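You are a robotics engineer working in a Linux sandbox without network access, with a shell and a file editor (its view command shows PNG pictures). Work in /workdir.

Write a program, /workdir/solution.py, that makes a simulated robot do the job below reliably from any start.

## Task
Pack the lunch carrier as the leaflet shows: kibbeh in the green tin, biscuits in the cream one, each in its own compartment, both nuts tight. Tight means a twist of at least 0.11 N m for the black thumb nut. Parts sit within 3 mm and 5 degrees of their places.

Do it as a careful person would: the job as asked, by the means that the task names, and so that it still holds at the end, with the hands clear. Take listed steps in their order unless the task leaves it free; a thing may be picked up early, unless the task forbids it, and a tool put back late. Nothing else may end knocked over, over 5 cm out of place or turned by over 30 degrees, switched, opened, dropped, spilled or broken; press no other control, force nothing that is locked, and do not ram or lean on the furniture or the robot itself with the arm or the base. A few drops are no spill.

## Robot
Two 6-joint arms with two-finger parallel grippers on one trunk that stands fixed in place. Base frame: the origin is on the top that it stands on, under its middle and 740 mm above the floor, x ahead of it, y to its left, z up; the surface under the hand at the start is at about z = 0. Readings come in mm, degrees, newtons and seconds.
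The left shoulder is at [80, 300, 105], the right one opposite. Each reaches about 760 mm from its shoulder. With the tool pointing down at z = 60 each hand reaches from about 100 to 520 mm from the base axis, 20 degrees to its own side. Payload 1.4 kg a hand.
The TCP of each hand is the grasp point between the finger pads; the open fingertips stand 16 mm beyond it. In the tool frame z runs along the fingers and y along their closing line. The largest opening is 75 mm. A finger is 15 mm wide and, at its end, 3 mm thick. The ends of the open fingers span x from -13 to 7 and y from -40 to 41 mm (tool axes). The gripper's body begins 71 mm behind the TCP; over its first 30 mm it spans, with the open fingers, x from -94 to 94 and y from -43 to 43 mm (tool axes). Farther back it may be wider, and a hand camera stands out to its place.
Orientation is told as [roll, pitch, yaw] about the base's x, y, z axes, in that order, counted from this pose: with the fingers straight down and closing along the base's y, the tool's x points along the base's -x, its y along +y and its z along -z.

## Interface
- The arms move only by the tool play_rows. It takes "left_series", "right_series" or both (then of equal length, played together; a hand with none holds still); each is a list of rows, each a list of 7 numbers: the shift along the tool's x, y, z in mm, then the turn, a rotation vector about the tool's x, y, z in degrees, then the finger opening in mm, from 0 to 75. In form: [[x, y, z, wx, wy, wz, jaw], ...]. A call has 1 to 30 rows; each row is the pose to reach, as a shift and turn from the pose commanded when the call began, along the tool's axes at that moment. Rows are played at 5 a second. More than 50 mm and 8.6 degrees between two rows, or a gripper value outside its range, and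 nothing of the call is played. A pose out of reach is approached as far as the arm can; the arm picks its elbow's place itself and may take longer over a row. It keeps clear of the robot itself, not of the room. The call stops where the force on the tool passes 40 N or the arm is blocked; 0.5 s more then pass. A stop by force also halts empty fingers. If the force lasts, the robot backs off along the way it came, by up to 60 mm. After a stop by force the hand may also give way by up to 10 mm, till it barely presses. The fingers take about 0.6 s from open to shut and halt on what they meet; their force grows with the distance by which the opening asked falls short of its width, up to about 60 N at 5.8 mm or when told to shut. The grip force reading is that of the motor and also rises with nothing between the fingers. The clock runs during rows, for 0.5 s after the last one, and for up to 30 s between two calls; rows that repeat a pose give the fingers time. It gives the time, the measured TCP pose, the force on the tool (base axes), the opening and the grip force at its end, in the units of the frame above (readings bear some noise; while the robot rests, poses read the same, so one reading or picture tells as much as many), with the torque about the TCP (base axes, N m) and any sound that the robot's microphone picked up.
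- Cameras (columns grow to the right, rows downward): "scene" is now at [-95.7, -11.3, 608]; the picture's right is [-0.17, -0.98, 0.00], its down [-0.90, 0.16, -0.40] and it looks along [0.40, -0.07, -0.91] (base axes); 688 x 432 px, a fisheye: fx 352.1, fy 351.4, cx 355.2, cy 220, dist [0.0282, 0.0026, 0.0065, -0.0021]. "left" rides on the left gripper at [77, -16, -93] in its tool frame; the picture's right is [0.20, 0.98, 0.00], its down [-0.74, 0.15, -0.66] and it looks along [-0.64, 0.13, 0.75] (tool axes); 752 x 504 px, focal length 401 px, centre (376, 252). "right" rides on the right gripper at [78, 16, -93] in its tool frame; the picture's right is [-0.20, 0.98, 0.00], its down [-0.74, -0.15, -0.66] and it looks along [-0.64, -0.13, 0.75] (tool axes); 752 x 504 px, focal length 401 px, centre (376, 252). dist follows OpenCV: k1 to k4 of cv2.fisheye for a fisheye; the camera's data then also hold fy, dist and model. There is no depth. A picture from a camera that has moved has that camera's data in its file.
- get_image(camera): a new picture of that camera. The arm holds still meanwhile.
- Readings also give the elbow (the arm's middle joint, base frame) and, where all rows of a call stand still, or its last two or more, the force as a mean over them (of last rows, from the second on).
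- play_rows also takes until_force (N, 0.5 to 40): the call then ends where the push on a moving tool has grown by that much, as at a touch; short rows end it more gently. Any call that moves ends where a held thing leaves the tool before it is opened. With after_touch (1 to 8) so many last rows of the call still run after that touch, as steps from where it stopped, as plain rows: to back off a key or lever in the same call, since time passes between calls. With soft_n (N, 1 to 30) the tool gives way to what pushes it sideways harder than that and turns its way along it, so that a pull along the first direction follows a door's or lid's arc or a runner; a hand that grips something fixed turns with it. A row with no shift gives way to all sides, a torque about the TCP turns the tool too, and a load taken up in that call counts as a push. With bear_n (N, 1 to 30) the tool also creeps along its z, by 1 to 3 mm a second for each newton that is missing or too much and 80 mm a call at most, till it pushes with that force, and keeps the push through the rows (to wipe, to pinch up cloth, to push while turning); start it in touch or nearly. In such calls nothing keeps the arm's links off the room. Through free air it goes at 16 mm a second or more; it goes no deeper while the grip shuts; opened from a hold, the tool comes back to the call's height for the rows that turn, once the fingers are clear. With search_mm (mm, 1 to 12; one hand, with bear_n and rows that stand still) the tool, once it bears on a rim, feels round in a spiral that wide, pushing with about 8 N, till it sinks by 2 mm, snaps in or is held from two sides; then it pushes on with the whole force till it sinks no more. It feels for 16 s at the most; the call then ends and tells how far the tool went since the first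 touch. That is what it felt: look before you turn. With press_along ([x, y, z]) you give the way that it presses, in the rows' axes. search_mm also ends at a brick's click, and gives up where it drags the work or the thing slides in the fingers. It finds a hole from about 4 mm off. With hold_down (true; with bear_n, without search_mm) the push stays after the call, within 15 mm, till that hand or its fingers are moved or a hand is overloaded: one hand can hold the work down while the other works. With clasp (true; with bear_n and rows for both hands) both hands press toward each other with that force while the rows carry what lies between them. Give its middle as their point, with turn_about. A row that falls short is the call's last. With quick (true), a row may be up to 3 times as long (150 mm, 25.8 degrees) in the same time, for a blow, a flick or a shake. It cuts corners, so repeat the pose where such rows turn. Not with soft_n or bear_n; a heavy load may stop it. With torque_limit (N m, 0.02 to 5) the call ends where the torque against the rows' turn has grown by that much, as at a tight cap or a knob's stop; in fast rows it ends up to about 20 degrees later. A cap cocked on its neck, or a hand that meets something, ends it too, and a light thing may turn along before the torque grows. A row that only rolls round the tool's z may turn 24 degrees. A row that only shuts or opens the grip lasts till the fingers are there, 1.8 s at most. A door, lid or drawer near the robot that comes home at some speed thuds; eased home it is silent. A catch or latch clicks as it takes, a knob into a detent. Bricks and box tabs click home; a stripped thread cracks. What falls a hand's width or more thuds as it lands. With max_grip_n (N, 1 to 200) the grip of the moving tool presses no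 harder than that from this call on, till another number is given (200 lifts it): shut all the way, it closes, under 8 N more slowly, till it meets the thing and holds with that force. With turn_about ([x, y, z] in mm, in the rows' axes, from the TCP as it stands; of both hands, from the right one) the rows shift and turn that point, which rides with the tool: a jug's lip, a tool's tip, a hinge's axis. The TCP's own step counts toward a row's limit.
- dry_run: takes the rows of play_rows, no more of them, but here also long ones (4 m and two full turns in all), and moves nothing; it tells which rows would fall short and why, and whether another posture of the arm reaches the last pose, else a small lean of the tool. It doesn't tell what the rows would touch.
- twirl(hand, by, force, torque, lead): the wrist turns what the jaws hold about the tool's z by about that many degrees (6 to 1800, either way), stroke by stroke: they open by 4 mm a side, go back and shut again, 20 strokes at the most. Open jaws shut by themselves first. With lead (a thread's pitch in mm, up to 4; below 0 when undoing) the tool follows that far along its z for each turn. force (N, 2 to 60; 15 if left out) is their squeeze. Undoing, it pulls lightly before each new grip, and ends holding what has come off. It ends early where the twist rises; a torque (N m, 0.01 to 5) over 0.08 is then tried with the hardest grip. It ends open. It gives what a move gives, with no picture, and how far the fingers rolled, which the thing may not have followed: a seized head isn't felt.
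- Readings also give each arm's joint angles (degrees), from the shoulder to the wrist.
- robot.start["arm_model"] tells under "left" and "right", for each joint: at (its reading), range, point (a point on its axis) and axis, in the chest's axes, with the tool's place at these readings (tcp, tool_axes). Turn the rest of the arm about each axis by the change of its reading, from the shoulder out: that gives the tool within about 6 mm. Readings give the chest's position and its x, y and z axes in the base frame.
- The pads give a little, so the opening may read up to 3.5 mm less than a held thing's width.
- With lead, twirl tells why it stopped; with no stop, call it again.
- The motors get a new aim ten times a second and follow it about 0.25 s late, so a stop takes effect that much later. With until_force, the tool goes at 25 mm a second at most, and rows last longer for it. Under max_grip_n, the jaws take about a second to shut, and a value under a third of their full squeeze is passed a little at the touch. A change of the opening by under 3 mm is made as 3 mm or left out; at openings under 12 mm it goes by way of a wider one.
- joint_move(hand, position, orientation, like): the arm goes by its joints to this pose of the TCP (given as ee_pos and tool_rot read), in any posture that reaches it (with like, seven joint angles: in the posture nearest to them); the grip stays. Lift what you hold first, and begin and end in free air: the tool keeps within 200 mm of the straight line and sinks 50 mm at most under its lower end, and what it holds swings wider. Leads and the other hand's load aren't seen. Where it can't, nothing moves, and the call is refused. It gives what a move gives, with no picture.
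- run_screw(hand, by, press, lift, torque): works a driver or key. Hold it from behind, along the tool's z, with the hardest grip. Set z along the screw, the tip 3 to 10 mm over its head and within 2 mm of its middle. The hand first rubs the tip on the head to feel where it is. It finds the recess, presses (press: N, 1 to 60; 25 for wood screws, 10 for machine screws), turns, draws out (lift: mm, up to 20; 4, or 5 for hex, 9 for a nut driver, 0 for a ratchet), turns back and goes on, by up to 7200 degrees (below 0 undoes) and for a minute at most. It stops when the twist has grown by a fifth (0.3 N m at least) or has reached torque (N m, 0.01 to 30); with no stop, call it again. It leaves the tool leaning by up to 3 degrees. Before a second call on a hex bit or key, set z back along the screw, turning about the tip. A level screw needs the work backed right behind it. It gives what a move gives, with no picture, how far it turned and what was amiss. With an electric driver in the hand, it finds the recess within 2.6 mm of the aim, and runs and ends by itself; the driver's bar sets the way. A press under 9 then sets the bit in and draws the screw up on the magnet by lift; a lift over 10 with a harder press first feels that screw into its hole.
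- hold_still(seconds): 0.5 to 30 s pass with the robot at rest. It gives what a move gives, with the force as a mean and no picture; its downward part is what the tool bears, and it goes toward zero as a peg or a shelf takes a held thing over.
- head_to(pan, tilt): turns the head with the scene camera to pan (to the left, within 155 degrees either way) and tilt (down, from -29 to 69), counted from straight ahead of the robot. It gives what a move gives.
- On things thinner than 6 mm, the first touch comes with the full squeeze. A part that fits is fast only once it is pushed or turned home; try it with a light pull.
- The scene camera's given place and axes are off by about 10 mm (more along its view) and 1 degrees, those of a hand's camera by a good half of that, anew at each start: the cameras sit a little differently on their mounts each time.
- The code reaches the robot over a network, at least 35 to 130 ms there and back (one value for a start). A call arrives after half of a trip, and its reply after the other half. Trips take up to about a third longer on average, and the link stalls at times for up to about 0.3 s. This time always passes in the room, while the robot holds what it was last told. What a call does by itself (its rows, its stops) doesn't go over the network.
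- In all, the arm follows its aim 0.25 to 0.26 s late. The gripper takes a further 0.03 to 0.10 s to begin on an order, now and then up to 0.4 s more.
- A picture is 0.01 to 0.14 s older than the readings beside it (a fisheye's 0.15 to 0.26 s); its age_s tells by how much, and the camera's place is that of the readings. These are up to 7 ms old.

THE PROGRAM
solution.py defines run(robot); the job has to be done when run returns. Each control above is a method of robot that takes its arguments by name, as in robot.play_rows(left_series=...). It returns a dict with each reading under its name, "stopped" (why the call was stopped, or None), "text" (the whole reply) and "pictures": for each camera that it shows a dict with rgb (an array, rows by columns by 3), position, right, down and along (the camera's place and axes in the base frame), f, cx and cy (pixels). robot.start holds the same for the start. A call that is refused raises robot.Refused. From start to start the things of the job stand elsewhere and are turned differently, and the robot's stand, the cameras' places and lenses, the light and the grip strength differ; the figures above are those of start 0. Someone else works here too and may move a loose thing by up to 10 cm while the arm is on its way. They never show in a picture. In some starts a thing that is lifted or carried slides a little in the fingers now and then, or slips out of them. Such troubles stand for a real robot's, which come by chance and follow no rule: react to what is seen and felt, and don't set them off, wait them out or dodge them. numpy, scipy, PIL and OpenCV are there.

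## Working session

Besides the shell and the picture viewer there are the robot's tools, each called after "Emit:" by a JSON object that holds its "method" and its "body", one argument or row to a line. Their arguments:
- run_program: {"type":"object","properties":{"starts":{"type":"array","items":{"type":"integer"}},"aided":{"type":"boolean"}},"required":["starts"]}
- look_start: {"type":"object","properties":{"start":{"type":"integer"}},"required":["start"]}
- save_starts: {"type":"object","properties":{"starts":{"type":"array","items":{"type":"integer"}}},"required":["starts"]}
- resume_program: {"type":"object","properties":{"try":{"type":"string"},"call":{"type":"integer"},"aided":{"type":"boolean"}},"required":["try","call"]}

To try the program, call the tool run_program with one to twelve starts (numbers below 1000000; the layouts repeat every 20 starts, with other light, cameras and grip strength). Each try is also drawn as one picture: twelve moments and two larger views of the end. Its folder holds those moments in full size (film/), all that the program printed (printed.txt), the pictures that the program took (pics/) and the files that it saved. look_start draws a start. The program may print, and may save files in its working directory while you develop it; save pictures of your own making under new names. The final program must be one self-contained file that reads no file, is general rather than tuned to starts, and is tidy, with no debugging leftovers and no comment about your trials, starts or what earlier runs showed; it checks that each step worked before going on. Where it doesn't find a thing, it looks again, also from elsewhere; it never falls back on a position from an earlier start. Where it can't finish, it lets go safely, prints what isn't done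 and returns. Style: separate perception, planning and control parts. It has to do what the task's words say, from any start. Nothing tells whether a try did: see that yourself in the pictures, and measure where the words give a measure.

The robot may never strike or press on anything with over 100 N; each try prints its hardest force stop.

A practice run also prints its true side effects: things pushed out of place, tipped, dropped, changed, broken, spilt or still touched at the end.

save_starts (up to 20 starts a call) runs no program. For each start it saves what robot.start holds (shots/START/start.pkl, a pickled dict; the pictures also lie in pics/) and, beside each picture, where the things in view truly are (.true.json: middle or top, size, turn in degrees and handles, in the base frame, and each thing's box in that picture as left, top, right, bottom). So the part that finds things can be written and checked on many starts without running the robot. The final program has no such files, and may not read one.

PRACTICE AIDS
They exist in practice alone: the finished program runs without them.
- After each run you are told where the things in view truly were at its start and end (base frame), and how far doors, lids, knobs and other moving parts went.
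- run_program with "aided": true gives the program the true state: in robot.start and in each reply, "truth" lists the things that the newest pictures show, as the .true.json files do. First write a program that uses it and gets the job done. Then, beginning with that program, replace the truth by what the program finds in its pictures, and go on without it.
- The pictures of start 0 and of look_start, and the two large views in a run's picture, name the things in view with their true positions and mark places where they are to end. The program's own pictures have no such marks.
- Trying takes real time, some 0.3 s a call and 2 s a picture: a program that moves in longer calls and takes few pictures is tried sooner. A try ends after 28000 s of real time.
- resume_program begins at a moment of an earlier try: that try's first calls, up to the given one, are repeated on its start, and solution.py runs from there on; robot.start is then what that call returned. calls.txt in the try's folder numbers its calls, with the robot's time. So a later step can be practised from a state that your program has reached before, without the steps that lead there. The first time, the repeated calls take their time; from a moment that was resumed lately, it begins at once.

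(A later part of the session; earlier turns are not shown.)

```bash
cd /workdir && cat src/a_geometry.py src/b_models.py
```

```text
"""Packs the lunch carrier: two filled tins, lid, handle and two tight thumb nuts.

Lengths are in mm and angles in degrees. A pose is a 4x4 matrix in the robot's base frame.
A part's own frame has its origin in the middle of its underside and its x along the posts' line.
"""
import collections
import contextlib
import copy
import functools
import itertools
import types
from dataclasses import dataclass

import cv2
import numpy as np
from scipy.linalg import block_diag
from scipy.optimize import least_squares
from scipy.spatial import ConvexHull

# ======================================================================================
# Geometry
# ======================================================================================

UP = np.array([0.0, 0.0, 1.0])
TOOL_DOWN = np.diag([-1.0, 1.0, -1.0])
SIDES = ("left", "right")


def rotation(vector):
    """Rotation matrix of a rotation vector."""
    return cv2.Rodrigues(np.radians(np.asarray(vector, float)))[0]


def rotation_vector(matrix):
    return np.degrees(cv2.Rodrigues(np.ascontiguousarray(matrix))[0].ravel())


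def about_x(angle):
    return rotation([angle, 0, 0])


def about_y(angle):
    return rotation([0, angle, 0])


def about_z(angle):
    return rotation([0, 0, angle])


def pose_of(turn=None, place=(0, 0, 0)):
    pose = np.eye(4)
    if turn is not None:
        pose[:3, :3] = turn
    pose[:3, 3] = place
    return pose


def shift(x=0.0, y=0.0, z=0.0):
    return pose_of(place=(x, y, z))


def twist(step):
    """Pose of a shift (first three numbers) and a rotation vector (last three)."""
    return pose_of(rotation(step[3:6]), step[:3])


def untwist(pose):
    return np.concatenate([pose[:3, 3], rotation_vector(pose[:3, :3])])


def inverse(pose):
    return pose_of(pose[:3, :3].T, -pose[:3, :3].T @ pose[:3, 3])


def apply(pose, points):
    return np.asarray(points, float) @ pose[:3, :3].T + pose[:3, 3]


def length(vectors):
    return np.linalg.norm(vectors, axis=-1)


def unit(vectors):
    return vectors / (length(vectors)[..., None] + 1e-12)


def wrap(angle, period=360.0):
    return (angle + period / 2) % period - period / 2


def bearing(vector):
    return float(np.degrees(np.arctan2(vector[1], vector[0])))


def yaw_of(pose):
    return bearing(pose[:3, 0])


def tilt_of(pose):
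    return float(np.degrees(np.arccos(np.clip(pose[2, 2], -1, 1))))


def upright(place, yaw=0.0):
    return pose_of(about_z(yaw), place)


def turned_about(pose, point, vector):
    """The pose after a rotation about a point, both given in the base frame."""
    turn = rotation(vector)
    return pose_of(turn, point - turn @ point) @ pose


def gap_between(first, second):
    """Distance and angle between two poses."""
    step = untwist(inverse(first) @ second)
    return length(step[:3]), length(step[3:])


def apart(first, second, distance, angle):
    """Whether two poses differ by more than a distance or an angle."""
    return bool(np.any(np.array(gap_between(first, second)) > (distance, angle)))


def blend(first, second, share):
    """The pose a share of the straight way from one pose to another."""
    return first @ twist(share * untwist(inverse(first) @ second))


def tool_turn(yaw, pitch=0.0, roll=0.0):
    """Tool orientation: fingers down, leaned away from the hand camera by pitch, turned by yaw."""
    return about_z(yaw) @ about_y(-pitch) @ about_x(roll) @ TOOL_DOWN


class Kinematics:
    """One arm's chain: turntable, three joints in a plane, a sideways wrist joint and the roll."""

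    UPPER_ARM, FOREARM, WRIST_LINK, ELBOW_BEND, SHOULDER_OFFSET = 264.0, 252.3, 74.0, 13.76, 20.0
    WRIST_TO_TCP = np.array([44.0, 0.0, 166.2])
    LOW = np.array([-148.0, -88.0, 24.0, -88.0, 2.0, -118.0])
    HIGH = np.array([173.0, 118.0, 175.0, 88.0, 178.0, 118.0])

    def __init__(self, side):
        self.sign = 1 if side == "left" else -1
        self.base = np.array([60.0, 300.0 * self.sign, 105.0])

    def joint_places(self, joints):
        """Shoulder, elbow, forearm's end and wrist centre."""
        slopes = np.radians(np.cumsum(joints[1:4]) - [0, self.ELBOW_BEND, 0])
        links = np.array([self.UPPER_ARM, self.FOREARM, self.WRIST_LINK])
        out = self.SHOULDER_OFFSET + np.concatenate([[0], np.cumsum(links * np.sin(slopes))])
        up = np.concatenate([[0], np.cumsum(links * np.cos(slopes))])
        azimuth = np.radians(-self.sign * joints[0])
        return self.base + np.stack([out * np.cos(azimuth), out * np.sin(azimuth), up], 1)

    def forward(self, joints):
        turn = (about_z(-self.sign * joints[0]) @ about_y(np.sum(joints[1:4]) - 180)
                @ about_x(self.sign * (joints[4] - 90)) @ about_z(self.sign * joints[5]) @ TOOL_DOWN)
        return pose_of(turn, self.joint_places(joints)[3] + turn @ self.WRIST_TO_TCP)

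    def solve(self, pose):
        """Joint angles for a tool pose, or None if it is too far; the limits are not checked."""
        wrist = pose[:3, 3] - pose[:3, :3] @ self.WRIST_TO_TCP - self.base
        azimuth = bearing(wrist)
        local = about_z(-azimuth) @ pose[:3, :3]
        sideways = np.degrees(np.arcsin(np.clip(local[1, 2], -1, 1)))
        slope = np.degrees(np.arctan2(local[0, 2], local[2, 2])) % 360
        out = np.hypot(*wrist[:2]) - self.SHOULDER_OFFSET - self.WRIST_LINK * np.sin(np.radians(slope))
        up = wrist[2] - self.WRIST_LINK * np.cos(np.radians(slope))
        cosine = ((out ** 2 + up ** 2 - self.UPPER_ARM ** 2 - self.FOREARM ** 2)
                  / (2 * self.UPPER_ARM * self.FOREARM))
        if abs(cosine) > 1:
            return None
        bend = np.arccos(cosine)
        shoulder = np.degrees(np.arctan2(out, up) - np.arctan2(self.FOREARM * np.sin(bend),
                                                               self.UPPER_ARM + self.FOREARM * cosine))
        elbow = np.degrees(bend) + self.ELBOW_BEND
        roll = bearing(((about_y(slope - 180) @ about_x(sideways)).T @ local @ TOOL_DOWN)[:, 0])
        return np.array([-self.sign * azimuth, shoulder, elbow, slope - shoulder - elbow,
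                         90 + self.sign * sideways, self.sign * roll])

    def margin(self, joints):
        """How far the nearest joint is from its limit; below zero when out of reach."""
        if joints is None:
            return -99.0
        return float(min(np.min(joints - self.LOW), np.min(self.HIGH - joints)))


def nominal_camera_mount(side):
    """Pose of a hand camera (x right, y down, z along its view) in the tool frame, as designed."""
    swing = about_z(-11.73 if side == "left" else 11.73)
    return pose_of(swing @ about_y(-41.0) @ about_z(90.0), swing @ [79.15, 0.0, -93.5])


# ======================================================================================
# Models of the things and of the robot
# ======================================================================================

def turned(profile, x=0.0):
    """Corners of a body of revolution about an upright axis, from pairs of radius and height."""
    count = max(12, int(np.pi / np.arccos(1 - 0.08 / max(radius for radius, _ in profile))))
    angles = np.arange(count) * 2 * np.pi / count
    return np.array([(x + radius * np.cos(angle), radius * np.sin(angle), z)
                     for radius, z in profile for angle in angles])


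def cylinder(radius, low, high, x=0.0):
    return turned([(radius, low), (radius, high)], x)


def box(xs, ys, zs):
    return np.array(list(itertools.product(xs, ys, zs)), float)


def rod(start, end, radius, count=12):
    """Corners of a round bar between two points."""
    across = np.linalg.svd(np.subtract(end, start)[None])[2][1:]
    angles = np.arange(count) * 2 * np.pi / count
    ring = radius * np.stack([np.cos(angles), np.sin(angles)], 1) @ across
    return np.concatenate([ring + start, ring + end])


def wire(path, radius):
    """Corners of each piece of a round wire that is bent along a path in the plane y = 0."""
    ways = unit(np.gradient(np.cumsum([np.zeros(3), *unit(np.diff(path, axis=0))], axis=0), axis=0))
    angles = np.arange(12)[:, None] * np.pi / 6
    rings = [point + radius * (np.cos(angles) * [0, 1, 0] + np.sin(angles) * np.cross(way, [0, 1, 0]))
             for point, way in zip(path, ways)]
    return [np.concatenate(pair) for pair in zip(rings, rings[1:])]


class Solid:
    """A convex body given by its corners, perhaps with a convex hollow that opens on its faces."""

    def __init__(self, corners, hollow=None):
        self.hull = ConvexHull(corners)
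        self.corners = corners
        self.planes = np.unique(self.hull.equations.round(5), axis=0)
        self.middle = (corners.min(0) + corners.max(0)) / 2
        self.radius = length(corners - self.middle).max()
        self.hollow = None if hollow is None else Solid(hollow)

    def distance(self, points):
        """How far points are outside, or at least that far; below zero inside."""
        outside = (points @ self.planes[:, :3].T + self.planes[:, 3]).max(-1)
        return outside if self.hollow is None else np.maximum(outside, -self.hollow.distance(points))

    def passage(self, eye, rays, grow):
        """The shares of each ray at which it enters and leaves the body."""
        rates = rays @ self.planes[:, :3].T
        shares = (grow - self.planes[:, :3] @ eye - self.planes[:, 3]) / np.where(rates == 0, 1e-9, rates)
        return np.where(rates < 0, shares, 0).max(1), np.where(rates >= 0, shares, 1).min(1)

    def hides(self, eye, rays, grow):
        enters, leaves = self.passage(eye, rays, grow)
        hidden = enters < leaves
        if self.hollow is not None:
            first, last = self.hollow.passage(eye, rays, 0.3 + abs(grow))
            hidden &= (first > enters) | (last < leaves)
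        return hidden

    def ridges(self):
        """Each edge as its two ends and the outward normals of the two faces that meet there."""
        found = []
        for body in filter(None, (self, self.hollow)):
            faces, corners = body.hull.equations, body.hull.simplices
            flush = np.abs(faces[:, None] - self.planes).max(2).min(1) < 1e-3
            normals = np.where(flush[:, None], 1, -1) * faces[:, :3]
            for first, slot in itertools.product(range(len(faces)), range(3)):
                second = body.hull.neighbors[first, slot]
                if first < second and normals[first] @ normals[second] < 0.9999:
                    found.append([*body.corners[np.delete(corners[first], slot)], normals[first], normals[second]])
        return np.array(found)


class Shape:
    """A union of solids, with points along its edges for matching pictures and for keeping clear."""

    SPACING = 4.0

    def __init__(self, *solids):
        self.solids = [solid if isinstance(solid, Solid) else Solid(solid) for solid in solids]
        self.corners = np.concatenate([solid.corners for solid in self.solids])
        self.middle = (self.corners.min(0) + self.corners.max(0)) / 2
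        self.radius = length(self.corners - self.middle).max()

    def edges(self):
        """Rows of a point, the stretch of edge it stands for and the two normals there."""
        kept = []
        for solid in self.solids:
            rows = np.array([[start + (index + 0.5) / count * (end - start), (end - start) / count, first, second]
                             for start, end, first, second in solid.ridges()
                             for count in [int(np.ceil(length(end - start) / self.SPACING))]
                             for index in range(count)])
            for other in self.solids:
                if other is not solid:
                    probes = rows[:, :1] + 0.3 * rows[:, 2:] - 0.1 * rows[:, :1:-1]
                    rows = rows[other.distance(probes).min(1) > 0]
            kept.append(rows)
        return np.concatenate(kept)

    def cloud(self):
        """Surface points about 3 mm apart."""
        points = np.concatenate([self.edges[:, 0], self.corners])
        return points[np.unique(np.round(points / 3.5), axis=0, return_index=True)[1]]

    def edges_seen_from(self, eye):
        """Points and stretches of the edges that face an eye, and which of them are outlines."""
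        points, stretches, normals = self.edges[:, 0], self.edges[:, 1], self.edges[:, 2:]
        facing = (np.einsum("nfi,ni->nf", normals, eye - points) > 0).sum(1)
        sharp = (normals[:, 0] * normals[:, 1]).sum(1) < 0.5
        seen = (facing == 1) | (sharp & (facing == 2))
        return points[seen], stretches[seen], facing[seen] == 1

    def hides(self, eye, points, grow):
        """Which points the shape, grown by a margin, hides from an eye."""
        rays = points - eye
        directions = unit(rays)
        hidden = np.zeros(len(points), bool)
        for solid in self.solids:
            offset = solid.middle - eye
            near = offset @ offset - (directions @ offset) ** 2 < (solid.radius + 2 * abs(grow)) ** 2
            near &= ~hidden
            if near.any():
                hidden[near] = solid.hides(eye, rays[near], grow)
        return hidden

    def distance(self, points):
        """How far each point is from the shape, at least."""
        return np.min([solid.distance(points) for solid in self.solids], 0)

    def clearance(self, pose, points, enough=30.0):
        """How far the shape, at a pose, keeps from all these points; no more than enough."""
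        local = (points - pose[:3, 3]) @ pose[:3, :3]
        local = local[np.all((local > self.corners.min(0) - enough) & (local < self.corners.max(0) + enough), 1)]
        return float(self.distance(local).min(initial=enough))

    def lowest(self, pose):
        return float((self.corners @ pose[2, :3]).min() + pose[2, 3])


POST_X, POST_TOP, LID_TOP, NUT_SEAT, THREAD_START = 78.0, 112.0, 92.0, 97.7, 103.9
BOARD_HEIGHT = 8.0
ENDS = (1, -1)


def frame_shape():
    return Shape(cylinder(63, 0, 8), box((-88, 88), (-11, 11), (0, 8)),
                 *[turned([(3, 8), (3, POST_TOP - 0.8), (2.2, POST_TOP)], end * POST_X) for end in ENDS])


def tin_shape():
    return Shape(Solid(cylinder(60, 0, 40), cylinder(57, 4, 40)),
                 box((-57, 57), (-1.5, 1.5), (4, 13.5)), box((-1.5, 1.5), (-57, 57), (4, 13.5)),
                 *[Solid(cylinder(9, 22, 34, end * POST_X), cylinder(4, 22, 34, end * POST_X)) for end in ENDS],
                 *[box((end * 59, end * 71), (-6, 6), (24, 32)) for end in ENDS])


def lid_shape():
    return Shape(cylinder(55, 0, 6), cylinder(60.3, 6, 10), cylinder(7.5, 10, 20), cylinder(10.8, 20, 28))


def handle_shape():
    grip = turned([(radius, end * half) for radius, half in ((6.5, 23), (7.55, 22.55), (8, 21.5)) for end in ENDS])
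    solids = [apply(pose_of(about_y(90), (0, 0, 45.6)), grip)]
    leg = np.array([(41.8, 0, 5), (34.7, 0, 36.5), (33.3, 0, 40.3), (30.8, 0, 43.3), (27.4, 0, 45.1), (22, 0, 45.6)])
    for end in ENDS:
        solids += [Solid(cylinder(11, 0, 6, end * POST_X), cylinder(4.1, 0, 6, end * POST_X)),
                   box((end * 36.2, end * 73), (-9.4, 9.4), (0, 6)), *wire(leg * [end, 1, 1], 2.75)]
    return Shape(*solids)


def nut_shape():
    return Shape(Solid(cylinder(12.8, 7, 19), cylinder(3.3, 7, 19)), Solid(cylinder(7.4, 0, 7), cylinder(3.3, 0, 7)))


def kibbeh_shape():
    return Shape(turned([(11.5, 0), (15, 1.6), (16.4, 5), (16.9, 13), (16.4, 21), (15, 24.4), (11.5, 26)]))


def biscuit_shape():
    return Shape(turned([(15, 0), (17, 4), (17, 10), (15, 17), (10.5, 23), (5, 25.7), (1, 26)]))


FINGER_TIP = np.concatenate([box((-7, 6), (0, 2.5), [15]), box((-14, 6), (0, 4.5), [5]), box((-35, 6), (0, 9), [-18])])
FINGER_ROOT = np.concatenate([box((-35, 6), (0, 9), [-18]), box((-54, 6), (0, 18), [-39]),
                              box((-70, 6), (0, 25), [-55, -71])])
HAND_BODY = [Solid(box((-94, 94), (-43, 43), (-101, -71))), Solid(rod((-44, 0, -100), (-44, 0, -200), 42, 8)),
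             Solid(box((-40, 100), (-36, 36), (-135, -76)))]


@functools.lru_cache(maxsize=None)
def finger_shape(gap):
    return Shape(*[(piece + [0, gap / 2, 0]) * [1, end, 1] for piece in (FINGER_TIP, FINGER_ROOT) for end in ENDS])


HAND = Shape(*HAND_BODY)


def arm_shape(kinematics, joints):
    """The links of an arm, somewhat thicker than they are, in the base frame."""
    places = kinematics.joint_places(joints)
    return Shape(*[rod(start - 40 * unit(end - start), end + 45 * unit(end - start), 58, 8)
                   for start, end in zip(places, places[1:])])


MAST = Shape(cylinder(58, 0, 14), rod((0, 0, 0), (-14, 0, 55), 48, 12), rod((0, 0, 0), (-150, 0, 570), 28, 8))
STANDS = Shape(*[piece for y in (300, -300)
                 for piece in (box((23, 97), (y - 102, y + 102), (0, 8)), rod((60, y, 0), (60, y, 105), 50, 12))])
FIXTURES = np.concatenate([MAST.cloud, STANDS.cloud])


def disc_points(radii, *heights):
    return np.array([(radius * np.cos(angle), radius * np.sin(angle), z)
                     for z in heights for radius in radii for angle in np.radians(np.arange(0, 360, 30))])


@dataclass(eq=False)
class Kind:
    """What a sort of thing looks like.

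    tint is its colour against the table's wood, as logarithms of brightness, red over green and green
    over blue; patch holds points that show this colour, and spot the radii within which and beyond
    which it is seen and not seen from above. turns are the yaws at which it looks the same, tilts the
    ways in which it may lie; contrast weighs the tints so that a small thing differs by 1 from its ground.
    """
    name: str
    count: int
    shape: Shape
    tint: tuple
    leeway: tuple
    patch: np.ndarray
    spot: tuple
    turns: tuple = tuple(range(0, 360, 15))
    tilts: tuple = (0,)
    contrast: tuple = (0, 0, 0)

    @property
    def round(self):
        return len(self.turns) > 2

    @property
    def small(self):
        return bool(self.shape.radius < 40)


FRAME = Kind("frame", 1, frame_shape(), (0.08, -0.21, -0.31), (0.3, 0.08, 0.08), disc_points((20, 45), 8), (52, 75), (0, 180))
GREEN_TIN = Kind("green tin", 1, tin_shape(), (-0.7, -1.3, 0.05), (0.6, 0.5, 0.25), disc_points((20, 45), 28), (52, 85), (0, 180))
CREAM_TIN = Kind("cream tin", 1, GREEN_TIN.shape, (0.1, -0.17, -0.02), (0.6, 0.045, 0.1), GREEN_TIN.patch, (52, 85), (0, 180))
LID = Kind("lid", 1, lid_shape(), (-0.3, -0.16, -0.24), (0.45, 0.07, 0.09), disc_points((35, 50), 9), (50, 70))
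HANDLE = Kind("handle", 1, handle_shape(), (-0.05, 0.35, 0.4), (0.4, 0.2, 0.3), box((-16, -8, 0, 8, 16), (-2, 2), [46]), (7, 30), (0, 180))
KIBBEH = Kind("kibbeh", 4, kibbeh_shape(), (-0.85, 0.4, 0.05), (0.35, 0.13, 0.2), disc_points((4, 10), 13, 5, 21), (13, 28), tilts=(0, 57, 90), contrast=(-0.5, 3, 0))
BISCUIT = Kind("biscuit", 4, biscuit_shape(), (0.6, -0.11, 0.05), (0.55, 0.15, 0.3), disc_points((4, 8), 13), (14, 26), contrast=(1.5, -7.5, 5))
NUT = Kind("nut", 2, nut_shape(), (-1.9, -0.24, -0.43), (0.55, 0.17, 0.2), disc_points((4, 7), 12), (9, 22), tuple(range(0, 360, 6)), tilts=(0, 90, 180), contrast=(-1.5, 0, 0))
FOOD = (KIBBEH, BISCUIT)
KINDS = (FRAME, GREEN_TIN, CREAM_TIN, LID, HANDLE, KIBBEH, BISCUIT, NUT)


@dataclass(eq=False)
class Thing:
    """A thing with its pose and the doubt about that; it is sure once a hand camera has seen it.

    views are the last pictures from which it was judged how the thing lies.
    """
    kind: Kind
    pose: np.ndarray
    doubt: np.ndarray = None
    sure: bool = False
    views: tuple = ()

    @property
    def shape(self):
        return self.kind.shape

    @property
    def middle(self):
        return apply(self.pose, self.shape.middle)

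    @property
    def bottom(self):
        return self.shape.lowest(self.pose)

    @property
    def top(self):
        return float(apply(self.pose, self.shape.corners)[:, 2].max())

    @property
    def standing(self):
        return tilt_of(self.pose) < 35
```

```bash
cd /workdir && cat src/c_vision.py src/e_calibration.py
```

```text
# ======================================================================================
# Perception: pictures, and fitting shapes to their edges
# ======================================================================================

def tint_of(colours):
    """Logarithms of brightness, of red over green and of green over blue."""
    logs = np.log(colours + 4)
    return np.stack([logs[..., 1], logs[..., 0] - logs[..., 1], logs[..., 1] - logs[..., 2]], -1)


class Picture:
    """One camera picture, its pose, and the parts of the robot that stand in its view."""

    DIRECTIONS = 8

    def __init__(self, shot, pose=None, blockers=()):
        self.rgb = np.asarray(shot["rgb"], np.float32)
        self.focus = np.array([shot["f"], shot.get("fy", shot["f"])])
        self.centre = np.array([shot["cx"], shot["cy"]])
        self.distortion = shot["dist"] if shot.get("model") == "fisheye" else None
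        self.close = self.distortion is None
        if pose is None:
            pose = pose_of(np.array([shot["right"], shot["down"], shot["along"]]).T, shot["position"])
        self.pose = pose
        self.blockers = list(blockers)
        self.size = np.array(self.rgb.shape[1::-1])
        self.tones = cv2.GaussianBlur(np.sqrt(self.rgb * 255), (0, 0), 0.7)

    @property
    def eye(self):
        return self.pose[:3, 3]

    def yellowness(self):
        """The same picture with tones in which flutes and shadows hardly show."""
        twin = copy.copy(self)
        tints = tint_of(cv2.GaussianBlur(self.rgb, (0, 0), 0.9) + 8)
        twin.tones = tints @ np.float32([[12, 0], [-190, 0], [125, 30]])
        twin.__dict__.pop("edge_maps", None)
        return twin

    def project(self, points):
        local = (points - self.eye) @ self.pose[:3, :3]
        if self.distortion is None:
            return self.centre + self.focus * local[..., :2] / np.maximum(local[..., 2:], 1.0)
        angle = np.arctan2(length(local[..., :2]), local[..., 2])
        angle = angle * np.polyval([*self.distortion[::-1], 1.0], angle ** 2)
        return self.centre + self.focus * unit(local[..., :2]) * angle[..., None]

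    def contains(self, pixels, border=3):
        return np.all((pixels > border) & (pixels < self.size - 1 - border), axis=-1)

    def shows(self, points, things=()):
        """Which points lie in the picture and are hidden neither by the robot nor by these things."""
        shown = self.contains(self.project(points))
        for shape, pose, grow in ([(shape, pose, 1.0) for shape, pose in self.blockers]
                                  + [(thing.shape, thing.pose, -0.3) for thing in things]):
            back = inverse(pose)
            shown[shown] = ~shape.hides(apply(back, self.eye), apply(back, points[shown]), grow)
        return shown

    def sample(self, image, pixels):
        """An image's values at a two-dimensional array of pixel positions."""
        return cv2.remap(image, pixels.astype(np.float32), None, cv2.INTER_LINEAR, borderMode=cv2.BORDER_REPLICATE)

    def edge_maps(self):
        """For each direction, how clearly an edge runs across it near each pixel, less the usual."""
        across, down = (cv2.Sobel(self.tones, cv2.CV_32F, *order) / 8 for order in ((1, 0), (0, 1)))
        xx, xy, yy = (cv2.GaussianBlur(product.sum(2), (0, 0), 1.0)
                      for product in (across * across, across * down, down * down))
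        maps = []
        for angle in np.arange(self.DIRECTIONS) * np.pi / self.DIRECTIONS:
            cosine, sine = float(np.cos(angle)), float(np.sin(angle))
            energy = np.clip(xx * cosine ** 2 + 2 * xy * cosine * sine + yy * sine ** 2, 0, xx + yy)
            clarity = np.maximum(np.sqrt(energy) - 1.3 * np.sqrt(xx + yy - energy), 0) / (np.sqrt(energy) + 4)
            maps.append(cv2.GaussianBlur(clarity, (0, 0), 1.3) - 0.6 * cv2.blur(clarity, (21, 21)))
        return np.array(maps)

    def nearest_edges(self, pixels, normals, reach):
        """Offset along each normal to the likeliest edge within reach, and that edge's strength."""
        offsets = np.arange(-reach - 2, reach + 3)
        line = pixels[:, None] + offsets[:, None] * normals[:, None]
        sideways = normals[:, None, ::-1] * [1, -1]
        tones = sum(self.sample(self.tones, line + step * sideways) for step in (-1.2, 0, 1.2)) / 3
        slopes = length(tones[:, 2:] - tones[:, :-2]) / 2
        before, here, after = slopes[:, :-2], slopes[:, 1:-1], slopes[:, 2:]
        strengths = np.where((here > before) & (here >= after), here, 0)
        offsets = offsets[2:-2] + 0.5 * (before - after) / np.minimum(before - 2 * here + after, -1e-6) * (strengths > 0)
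        best = np.argmax(strengths / (strengths + 8) * np.exp(-1.2 * (offsets / reach) ** 2), 1)
        return offsets[np.arange(len(best)), best], strengths[np.arange(len(best)), best]


class Outline:
    """The edge points of some things that a picture should show."""

    def __init__(self, picture, things, others=()):
        found = []
        for number, thing in enumerate(things):
            points, stretches, outer = thing.shape.edges_seen_from(apply(inverse(thing.pose), picture.eye))
            found.append((apply(thing.pose, points), stretches @ thing.pose[:3, :3].T, outer,
                          np.full(len(points), number)))
        points, stretches, outer, owners = (np.concatenate(column) for column in zip(*found))
        shown = picture.shows(points, [*things, *others])
        self.points, self.outer, self.owners = points[shown], outer[shown], owners[shown]
        self.pixels = picture.project(self.points)
        runs = picture.project(self.points + stretches[shown]) - self.pixels
        self.normals = unit(runs)[:, ::-1] * [1, -1]
        self.weights = np.minimum(length(runs) / 8, 1) * np.where(self.outer, 1.0, 0.6)


def lever(arm):
    """How a shift and turn about a point moves something at an offset from that point."""
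    matrix = np.eye(6)
    matrix[:3, 3:] = np.radians(np.cross(np.eye(3), arm).T)
    return matrix


def nudged(pose, step):
    """A pose after a shift and a turn about its own origin, both along the base's axes."""
    return pose_of(rotation(step[3:]) @ pose[:3, :3], pose[:3, 3] + step[:3])


def nudge_between(first, second):
    return np.concatenate([second[:3, 3] - first[:3, 3], rotation_vector(second[:3, :3] @ first[:3, :3].T)])


def doubt_of(sizes, axes=np.eye(3)):
    """Covariance of a pose from the standard deviations of its shifts and turns along some axes."""
    frame = np.kron(np.eye(2), axes)
    return frame @ np.diag(np.square(sizes)) @ frame.T


def joint_doubt(things, common, plays):
    """The doubt about a group that moves as its first member does, and whose others have some play besides."""
    levers = np.vstack([lever(thing.pose[:3, 3] - things[0].pose[:3, 3]) for thing in things])
    return levers @ common @ levers.T + block_diag(np.zeros((6, 6)), *plays)


def search(picture, things, doubt, others=()):
    """Moves a rigid group, within the doubt about its first member, to where the edges fit best."""
    starts = [thing.pose for thing in things]
    origin = starts[0][:3, 3]
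    radius = things[0].shape.radius
    distance = length(origin - picture.eye)
    step = 2.5 * distance / picture.focus[0]
    view = np.roll(np.linalg.svd((origin - picture.eye)[None])[2], -1, 0).T
    spread = np.linalg.cholesky(view.T @ doubt[:3, :3] @ view)
    strides = [step, step, step * distance / radius] / np.diag(spread)
    grid = np.array(list(itertools.product(*[np.arange(-(2.7 // s), 2.7 // s + 1) * s for s in strides])))
    grid = grid[length(grid) < 2.8]
    shifts = (grid @ spread.T @ view.T).astype(np.float32)
    turn_step = min(np.degrees(step / radius), 15.0)
    turn_count = min(2.5 * np.sqrt(doubt[5, 5]), 180) // turn_step
    best_score, best_poses = -np.inf, starts
    for angle in np.arange(-turn_count, turn_count + 1) * turn_step:
        for thing, start in zip(things, starts):
            thing.pose = turned_about(start, origin, [0, 0, angle])
        outline = Outline(picture, things, others)
        if outline.weights.sum() < 3:
            continue
        picks = np.searchsorted(np.cumsum(outline.weights), np.linspace(0.01, 0.99, 120) * outline.weights.sum())
        bins = np.round(np.arctan2(*outline.normals[picks].T[::-1]) * picture.DIRECTIONS / np.pi).astype(int)
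        pixels = picture.project(outline.points[picks] + shifts[:, None]).round().astype(int).clip(0, picture.size - 1)
        scores = picture.edge_maps[bins % picture.DIRECTIONS, pixels[..., 1], pixels[..., 0]].mean(1)
        scores -= 0.004 * (length(grid) ** 2 + angle ** 2 / doubt[5, 5])
        if scores.max() > best_score:
            best_score = scores.max()
            best_poses = [shift(*shifts[scores.argmax()]) @ thing.pose for thing in things]
    for thing, pose in zip(things, best_poses):
        thing.pose = pose


@dataclass
class Fit:
    """How well fitted things match a picture, and what the picture tells about their poses."""
    match: np.ndarray
    evidence: np.ndarray
    information: np.ndarray
    doubt: np.ndarray

    @property
    def overall(self):
        return float(self.match @ self.evidence / max(self.evidence.sum(), 1e-6))

    @property
    def support(self):
        """Grows with each edge that is found and falls with each that is not; hidden ones count for nothing."""
        return float((self.match - 0.4) @ self.evidence)


def refine(picture, things, expected, doubt, others=(), reaches=(5, 4, 3, 2, 2)):
    """Adjusts the things' poses to nearby edges, weighed against the expected poses and their doubt."""
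    count = len(things)
    stiffness = np.linalg.inv(doubt)
    result = Fit(np.zeros(count), np.zeros(count), np.zeros_like(doubt), doubt)
    for reach in reaches:
        outline = Outline(picture, things, others)
        if len(outline.points) < 8:
            break
        offsets, strengths = picture.nearest_edges(outline.pixels, outline.normals, reach)
        pulls = np.stack([((picture.project(outline.points + 0.1 * axis) - outline.pixels) * outline.normals).sum(1)
                          for axis in np.eye(3)], 1) / 0.1
        arms = outline.points - np.array([thing.pose[:3, 3] for thing in things])[outline.owners]
        slopes = np.zeros((len(pulls), count, 6))
        slopes[np.arange(len(pulls)), outline.owners] = np.hstack([pulls, np.radians(np.cross(arms, pulls))])
        slopes = slopes.reshape(len(pulls), -1)
        strayed = np.concatenate([nudge_between(pose, thing.pose) for pose, thing in zip(expected, things)])
        clear = np.clip(strengths / 2.5 - 0.4, 0, 1)
        step = np.zeros(6 * count)
        for _ in range(5):
            weights = outline.weights * clear / (1 + ((offsets - slopes @ step) / (0.3 * reach)) ** 2) / 0.6 ** 2
            information = slopes.T @ (slopes * weights[:, None])
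            step = np.linalg.solve(information + stiffness, slopes.T @ (weights * offsets) - stiffness @ strayed)
        for thing, part in zip(things, step.reshape(-1, 6)):
            thing.pose = nudged(thing.pose, part)
        agreed = clear * np.exp(-0.5 * ((offsets - slopes @ step) / 0.9) ** 2)
        evidence = np.bincount(outline.owners, outline.weights, count)
        match = np.bincount(outline.owners, outline.weights * agreed, count) / np.maximum(evidence, 1e-6)
        result = Fit(match, evidence, information, np.linalg.inv(information + stiffness))
    return result


def fit(picture, things, doubt, others=()):
    """Fits a group of things, whose poses have this joint doubt."""
    if things[0].kind is BISCUIT:
        picture = picture.yellowness
    expected = [thing.pose for thing in things]
    search(picture, things, doubt[:6, :6], others)
    return refine(picture, things, expected, doubt, others)


# ======================================================================================
# Perception: finding the robot's own errors
# ======================================================================================

class FingerOutline:
    """The edges of the two fingers, in the axes of the hand camera as it was designed."""

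    OUTER = [((5.72, 23.89, -52.58), (5.84, 10.03, -19.77)), ((5.63, 8.32, -16.61), (5.45, 4.27, 5.8)),
             ((4.42, 1.7, 14.77), (4.42, 0.7, 14.77))]
    INNER = [((1.36, 0.1, 13.74), (-5.55, 0.14, 13.77)), ((-14, -0.02, 4.9), (-53.37, 2.56, -38.7))]
    radius = 60.0

    def __init__(self, side, gap):
        rows = []
        for line, end in itertools.product(self.OUTER + (self.INNER if gap > 50 else []), ENDS):
            start, stop = apply(inverse(nominal_camera_mount(side)), (np.array(line) + [0, gap / 2, 0]) * [1, end, 1])
            count = int(np.ceil(length(stop - start) / 2))
            rows += [(start + (index + 0.5) / count * (stop - start), (stop - start) / count) for index in range(count)]
        self.points, self.stretches = np.array(rows).transpose(1, 0, 2)
        self.middle = self.points.mean(0)

    def edges_seen_from(self, eye):
        return self.points - self.middle, self.stretches, np.ones(len(self.points), bool)

    def hides(self, eye, points, grow):
        return np.zeros(len(points), bool)


@dataclass
class Shot:
    """A hand camera's picture with the readings beside it."""
    data: dict
    reading: np.ndarray
    gap: float


class Calibration:
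    """One arm's errors: the zeros of its joints, the place of its stand and the seat of its camera."""

    SIZES = np.array([0.5, 0.5, 0.5, 1.5, 1.5, 3.0, 4.0, 4.0, 4.0])
    MOUNT_DOUBT = doubt_of([4, 4, 8, 0.4, 0.4, 0.4])

    def __init__(self, side):
        self.side = side
        self.kinematics = Kinematics(side)
        self.errors = np.zeros(len(self.SIZES))
        self.mount = nominal_camera_mount(side)
        self.home = None

    def pose_at(self, joints):
        """Where the tool truly is when the joints read this."""
        return shift(*self.errors[6:]) @ self.kinematics.forward(joints + self.errors[:6])

    def joints_for(self, pose):
        joints = self.kinematics.solve(shift(*-self.errors[6:]) @ pose)
        return None if joints is None else joints - self.errors[:6]

    def true_pose(self, reading):
        return self.pose_at(self.kinematics.solve(reading))

    def picture(self, shot):
        tool = self.true_pose(shot.reading)
        data = dict(shot.data, cx=shot.data["cx"] - 0.5, cy=shot.data["cy"] - 0.5)
        return Picture(data, tool @ self.mount, [(finger_shape(round(shot.gap)), tool)])

    def fit_mount(self, shots):
        """Finds the camera's seat from where it sees the fingers."""
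        views = []
        for shot in shots:
            picture = self.picture(shot)
            picture.pose, picture.blockers = np.eye(4), []
            outline = FingerOutline(self.side, shot.gap)
            views.append((picture, Thing(types.SimpleNamespace(shape=outline), shift(*outline.middle))))
        guesses = []
        for picture, fingers in views[:5]:
            arm = lever(fingers.shape.middle)
            fit(picture, [fingers], arm @ self.MOUNT_DOUBT @ arm.T)
            guesses.append(untwist(fingers.pose @ shift(*-fingers.shape.middle)))
        error = np.median(guesses, 0)
        for reach in (4, 3, 2):
            stiffness, pull = np.linalg.inv(self.MOUNT_DOUBT), np.zeros(6)
            for picture, fingers in views:
                fingers.pose = twist(error) @ shift(*fingers.shape.middle)
                arm = lever(fingers.shape.middle)
                doubt = arm @ self.MOUNT_DOUBT @ arm.T
                result = refine(picture, [fingers], [fingers.pose], doubt, reaches=(reach, reach))
                information = arm.T @ result.information @ arm * result.overall ** 2
                stiffness = stiffness + information
                pull += information @ untwist(fingers.pose @ shift(*-fingers.shape.middle))
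            error = np.linalg.solve(stiffness, pull)
        self.mount = nominal_camera_mount(self.side) @ inverse(twist(error))


class Adjustment:
    """Finds the joint errors with which all sightings of the large things agree best."""

    WOBBLE = doubt_of([0.5, 0.5, 0.5, 0.25, 0.25, 0.25])

    def __init__(self, calibrations):
        self.calibrations = calibrations
        self.sightings = []
        self.anchors = {}

    def observe(self, calibration, shot, things):
        """Fits the things that a shot shows well and solves anew; tells how many were seen."""
        picture = calibration.picture(shot)
        known = sum(sighting[0] is calibration for sighting in self.sightings)
        lean = 4 if known < 2 else 2.5
        before = len(self.sightings)
        for thing in things:
            if length(thing.middle - picture.eye) > 420 or share_in_view(picture, thing) < 0.7:
                continue
            seen = Thing(thing.kind, thing.pose)
            spread = 19 if known < 2 else 7 if thing in self.anchors else 13
            result = fit(picture, [seen], doubt_of([spread, spread, 6, lean, lean, 1 if thing.kind.round else 4]),
                         others=[other for other in things if other is not thing])
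            if result.overall > 0.55 and has_its_colour(picture, seen):
                arm = lever(seen.pose[:3, 3] - picture.eye)
                doubt = 4 * result.doubt + arm @ self.WOBBLE @ arm.T + doubt_of([0] * 5 + [90 * thing.kind.round])
                self.sightings.append((calibration, calibration.kinematics.solve(shot.reading), thing,
                                       inverse(picture.pose) @ seen.pose, np.linalg.inv(np.linalg.cholesky(doubt))))
                self.anchors.setdefault(thing, thing.pose)
        if len(self.sightings) > before:
            self.solve()
        return len(self.sightings) - before

    def solve(self):
        things = list(self.anchors)
        split = len(Calibration.SIZES) * len(self.calibrations)
        sizes = np.concatenate([Calibration.SIZES for _ in self.calibrations]
                               + [(20, 20, 0.2, 0.1, 0.1, 5) if thing.kind is FRAME else (20, 20, 6, 3, 3, 5)
                                  for thing in things])

        def residuals(values):
            for calibration, errors in zip(self.calibrations, values[:split].reshape(len(self.calibrations), -1)):
                calibration.errors = errors
            for thing, step in zip(things, values[split:].reshape(-1, 6)):
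                thing.pose = nudged(self.anchors[thing], step)
            return np.concatenate([values / sizes] + [
                (calibration.pose_at(calibration.home) - calibration.kinematics.forward(calibration.home))[:3, 3] / 2.5
                for calibration in self.calibrations] + [
                scale @ nudge_between(calibration.pose_at(joints) @ calibration.mount @ seen, thing.pose)
                for calibration, joints, thing, seen, scale in self.sightings])

        start = np.concatenate([calibration.errors for calibration in self.calibrations]
                               + [nudge_between(self.anchors[thing], thing.pose) for thing in things])
        residuals(least_squares(residuals, start, loss="soft_l1", f_scale=2.0, x_scale=sizes, max_nfev=15).x)
        for thing in things:
            thing.doubt = doubt_of([1.5, 1.5, 1.5, 0.5, 0.5, 0.5])


def head_correction(picture, things):
    """How the head camera truly sits, from where it sees things whose places are known."""
    copies = [Thing(thing.kind, thing.pose) for thing in things]
    arm = lever(copies[0].pose[:3, 3] - picture.eye)
    doubt = arm @ doubt_of([7, 7, 12, 0.8, 0.8, 0.8], picture.pose[:3, :3]) @ arm.T
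    fit(picture, copies, joint_doubt(copies, doubt, [doubt_of([1, 1, 1, 0.3, 0.3, 0.5])] * (len(copies) - 1)))
    return inverse(picture.pose) @ things[0].pose @ inverse(copies[0].pose) @ picture.pose
```

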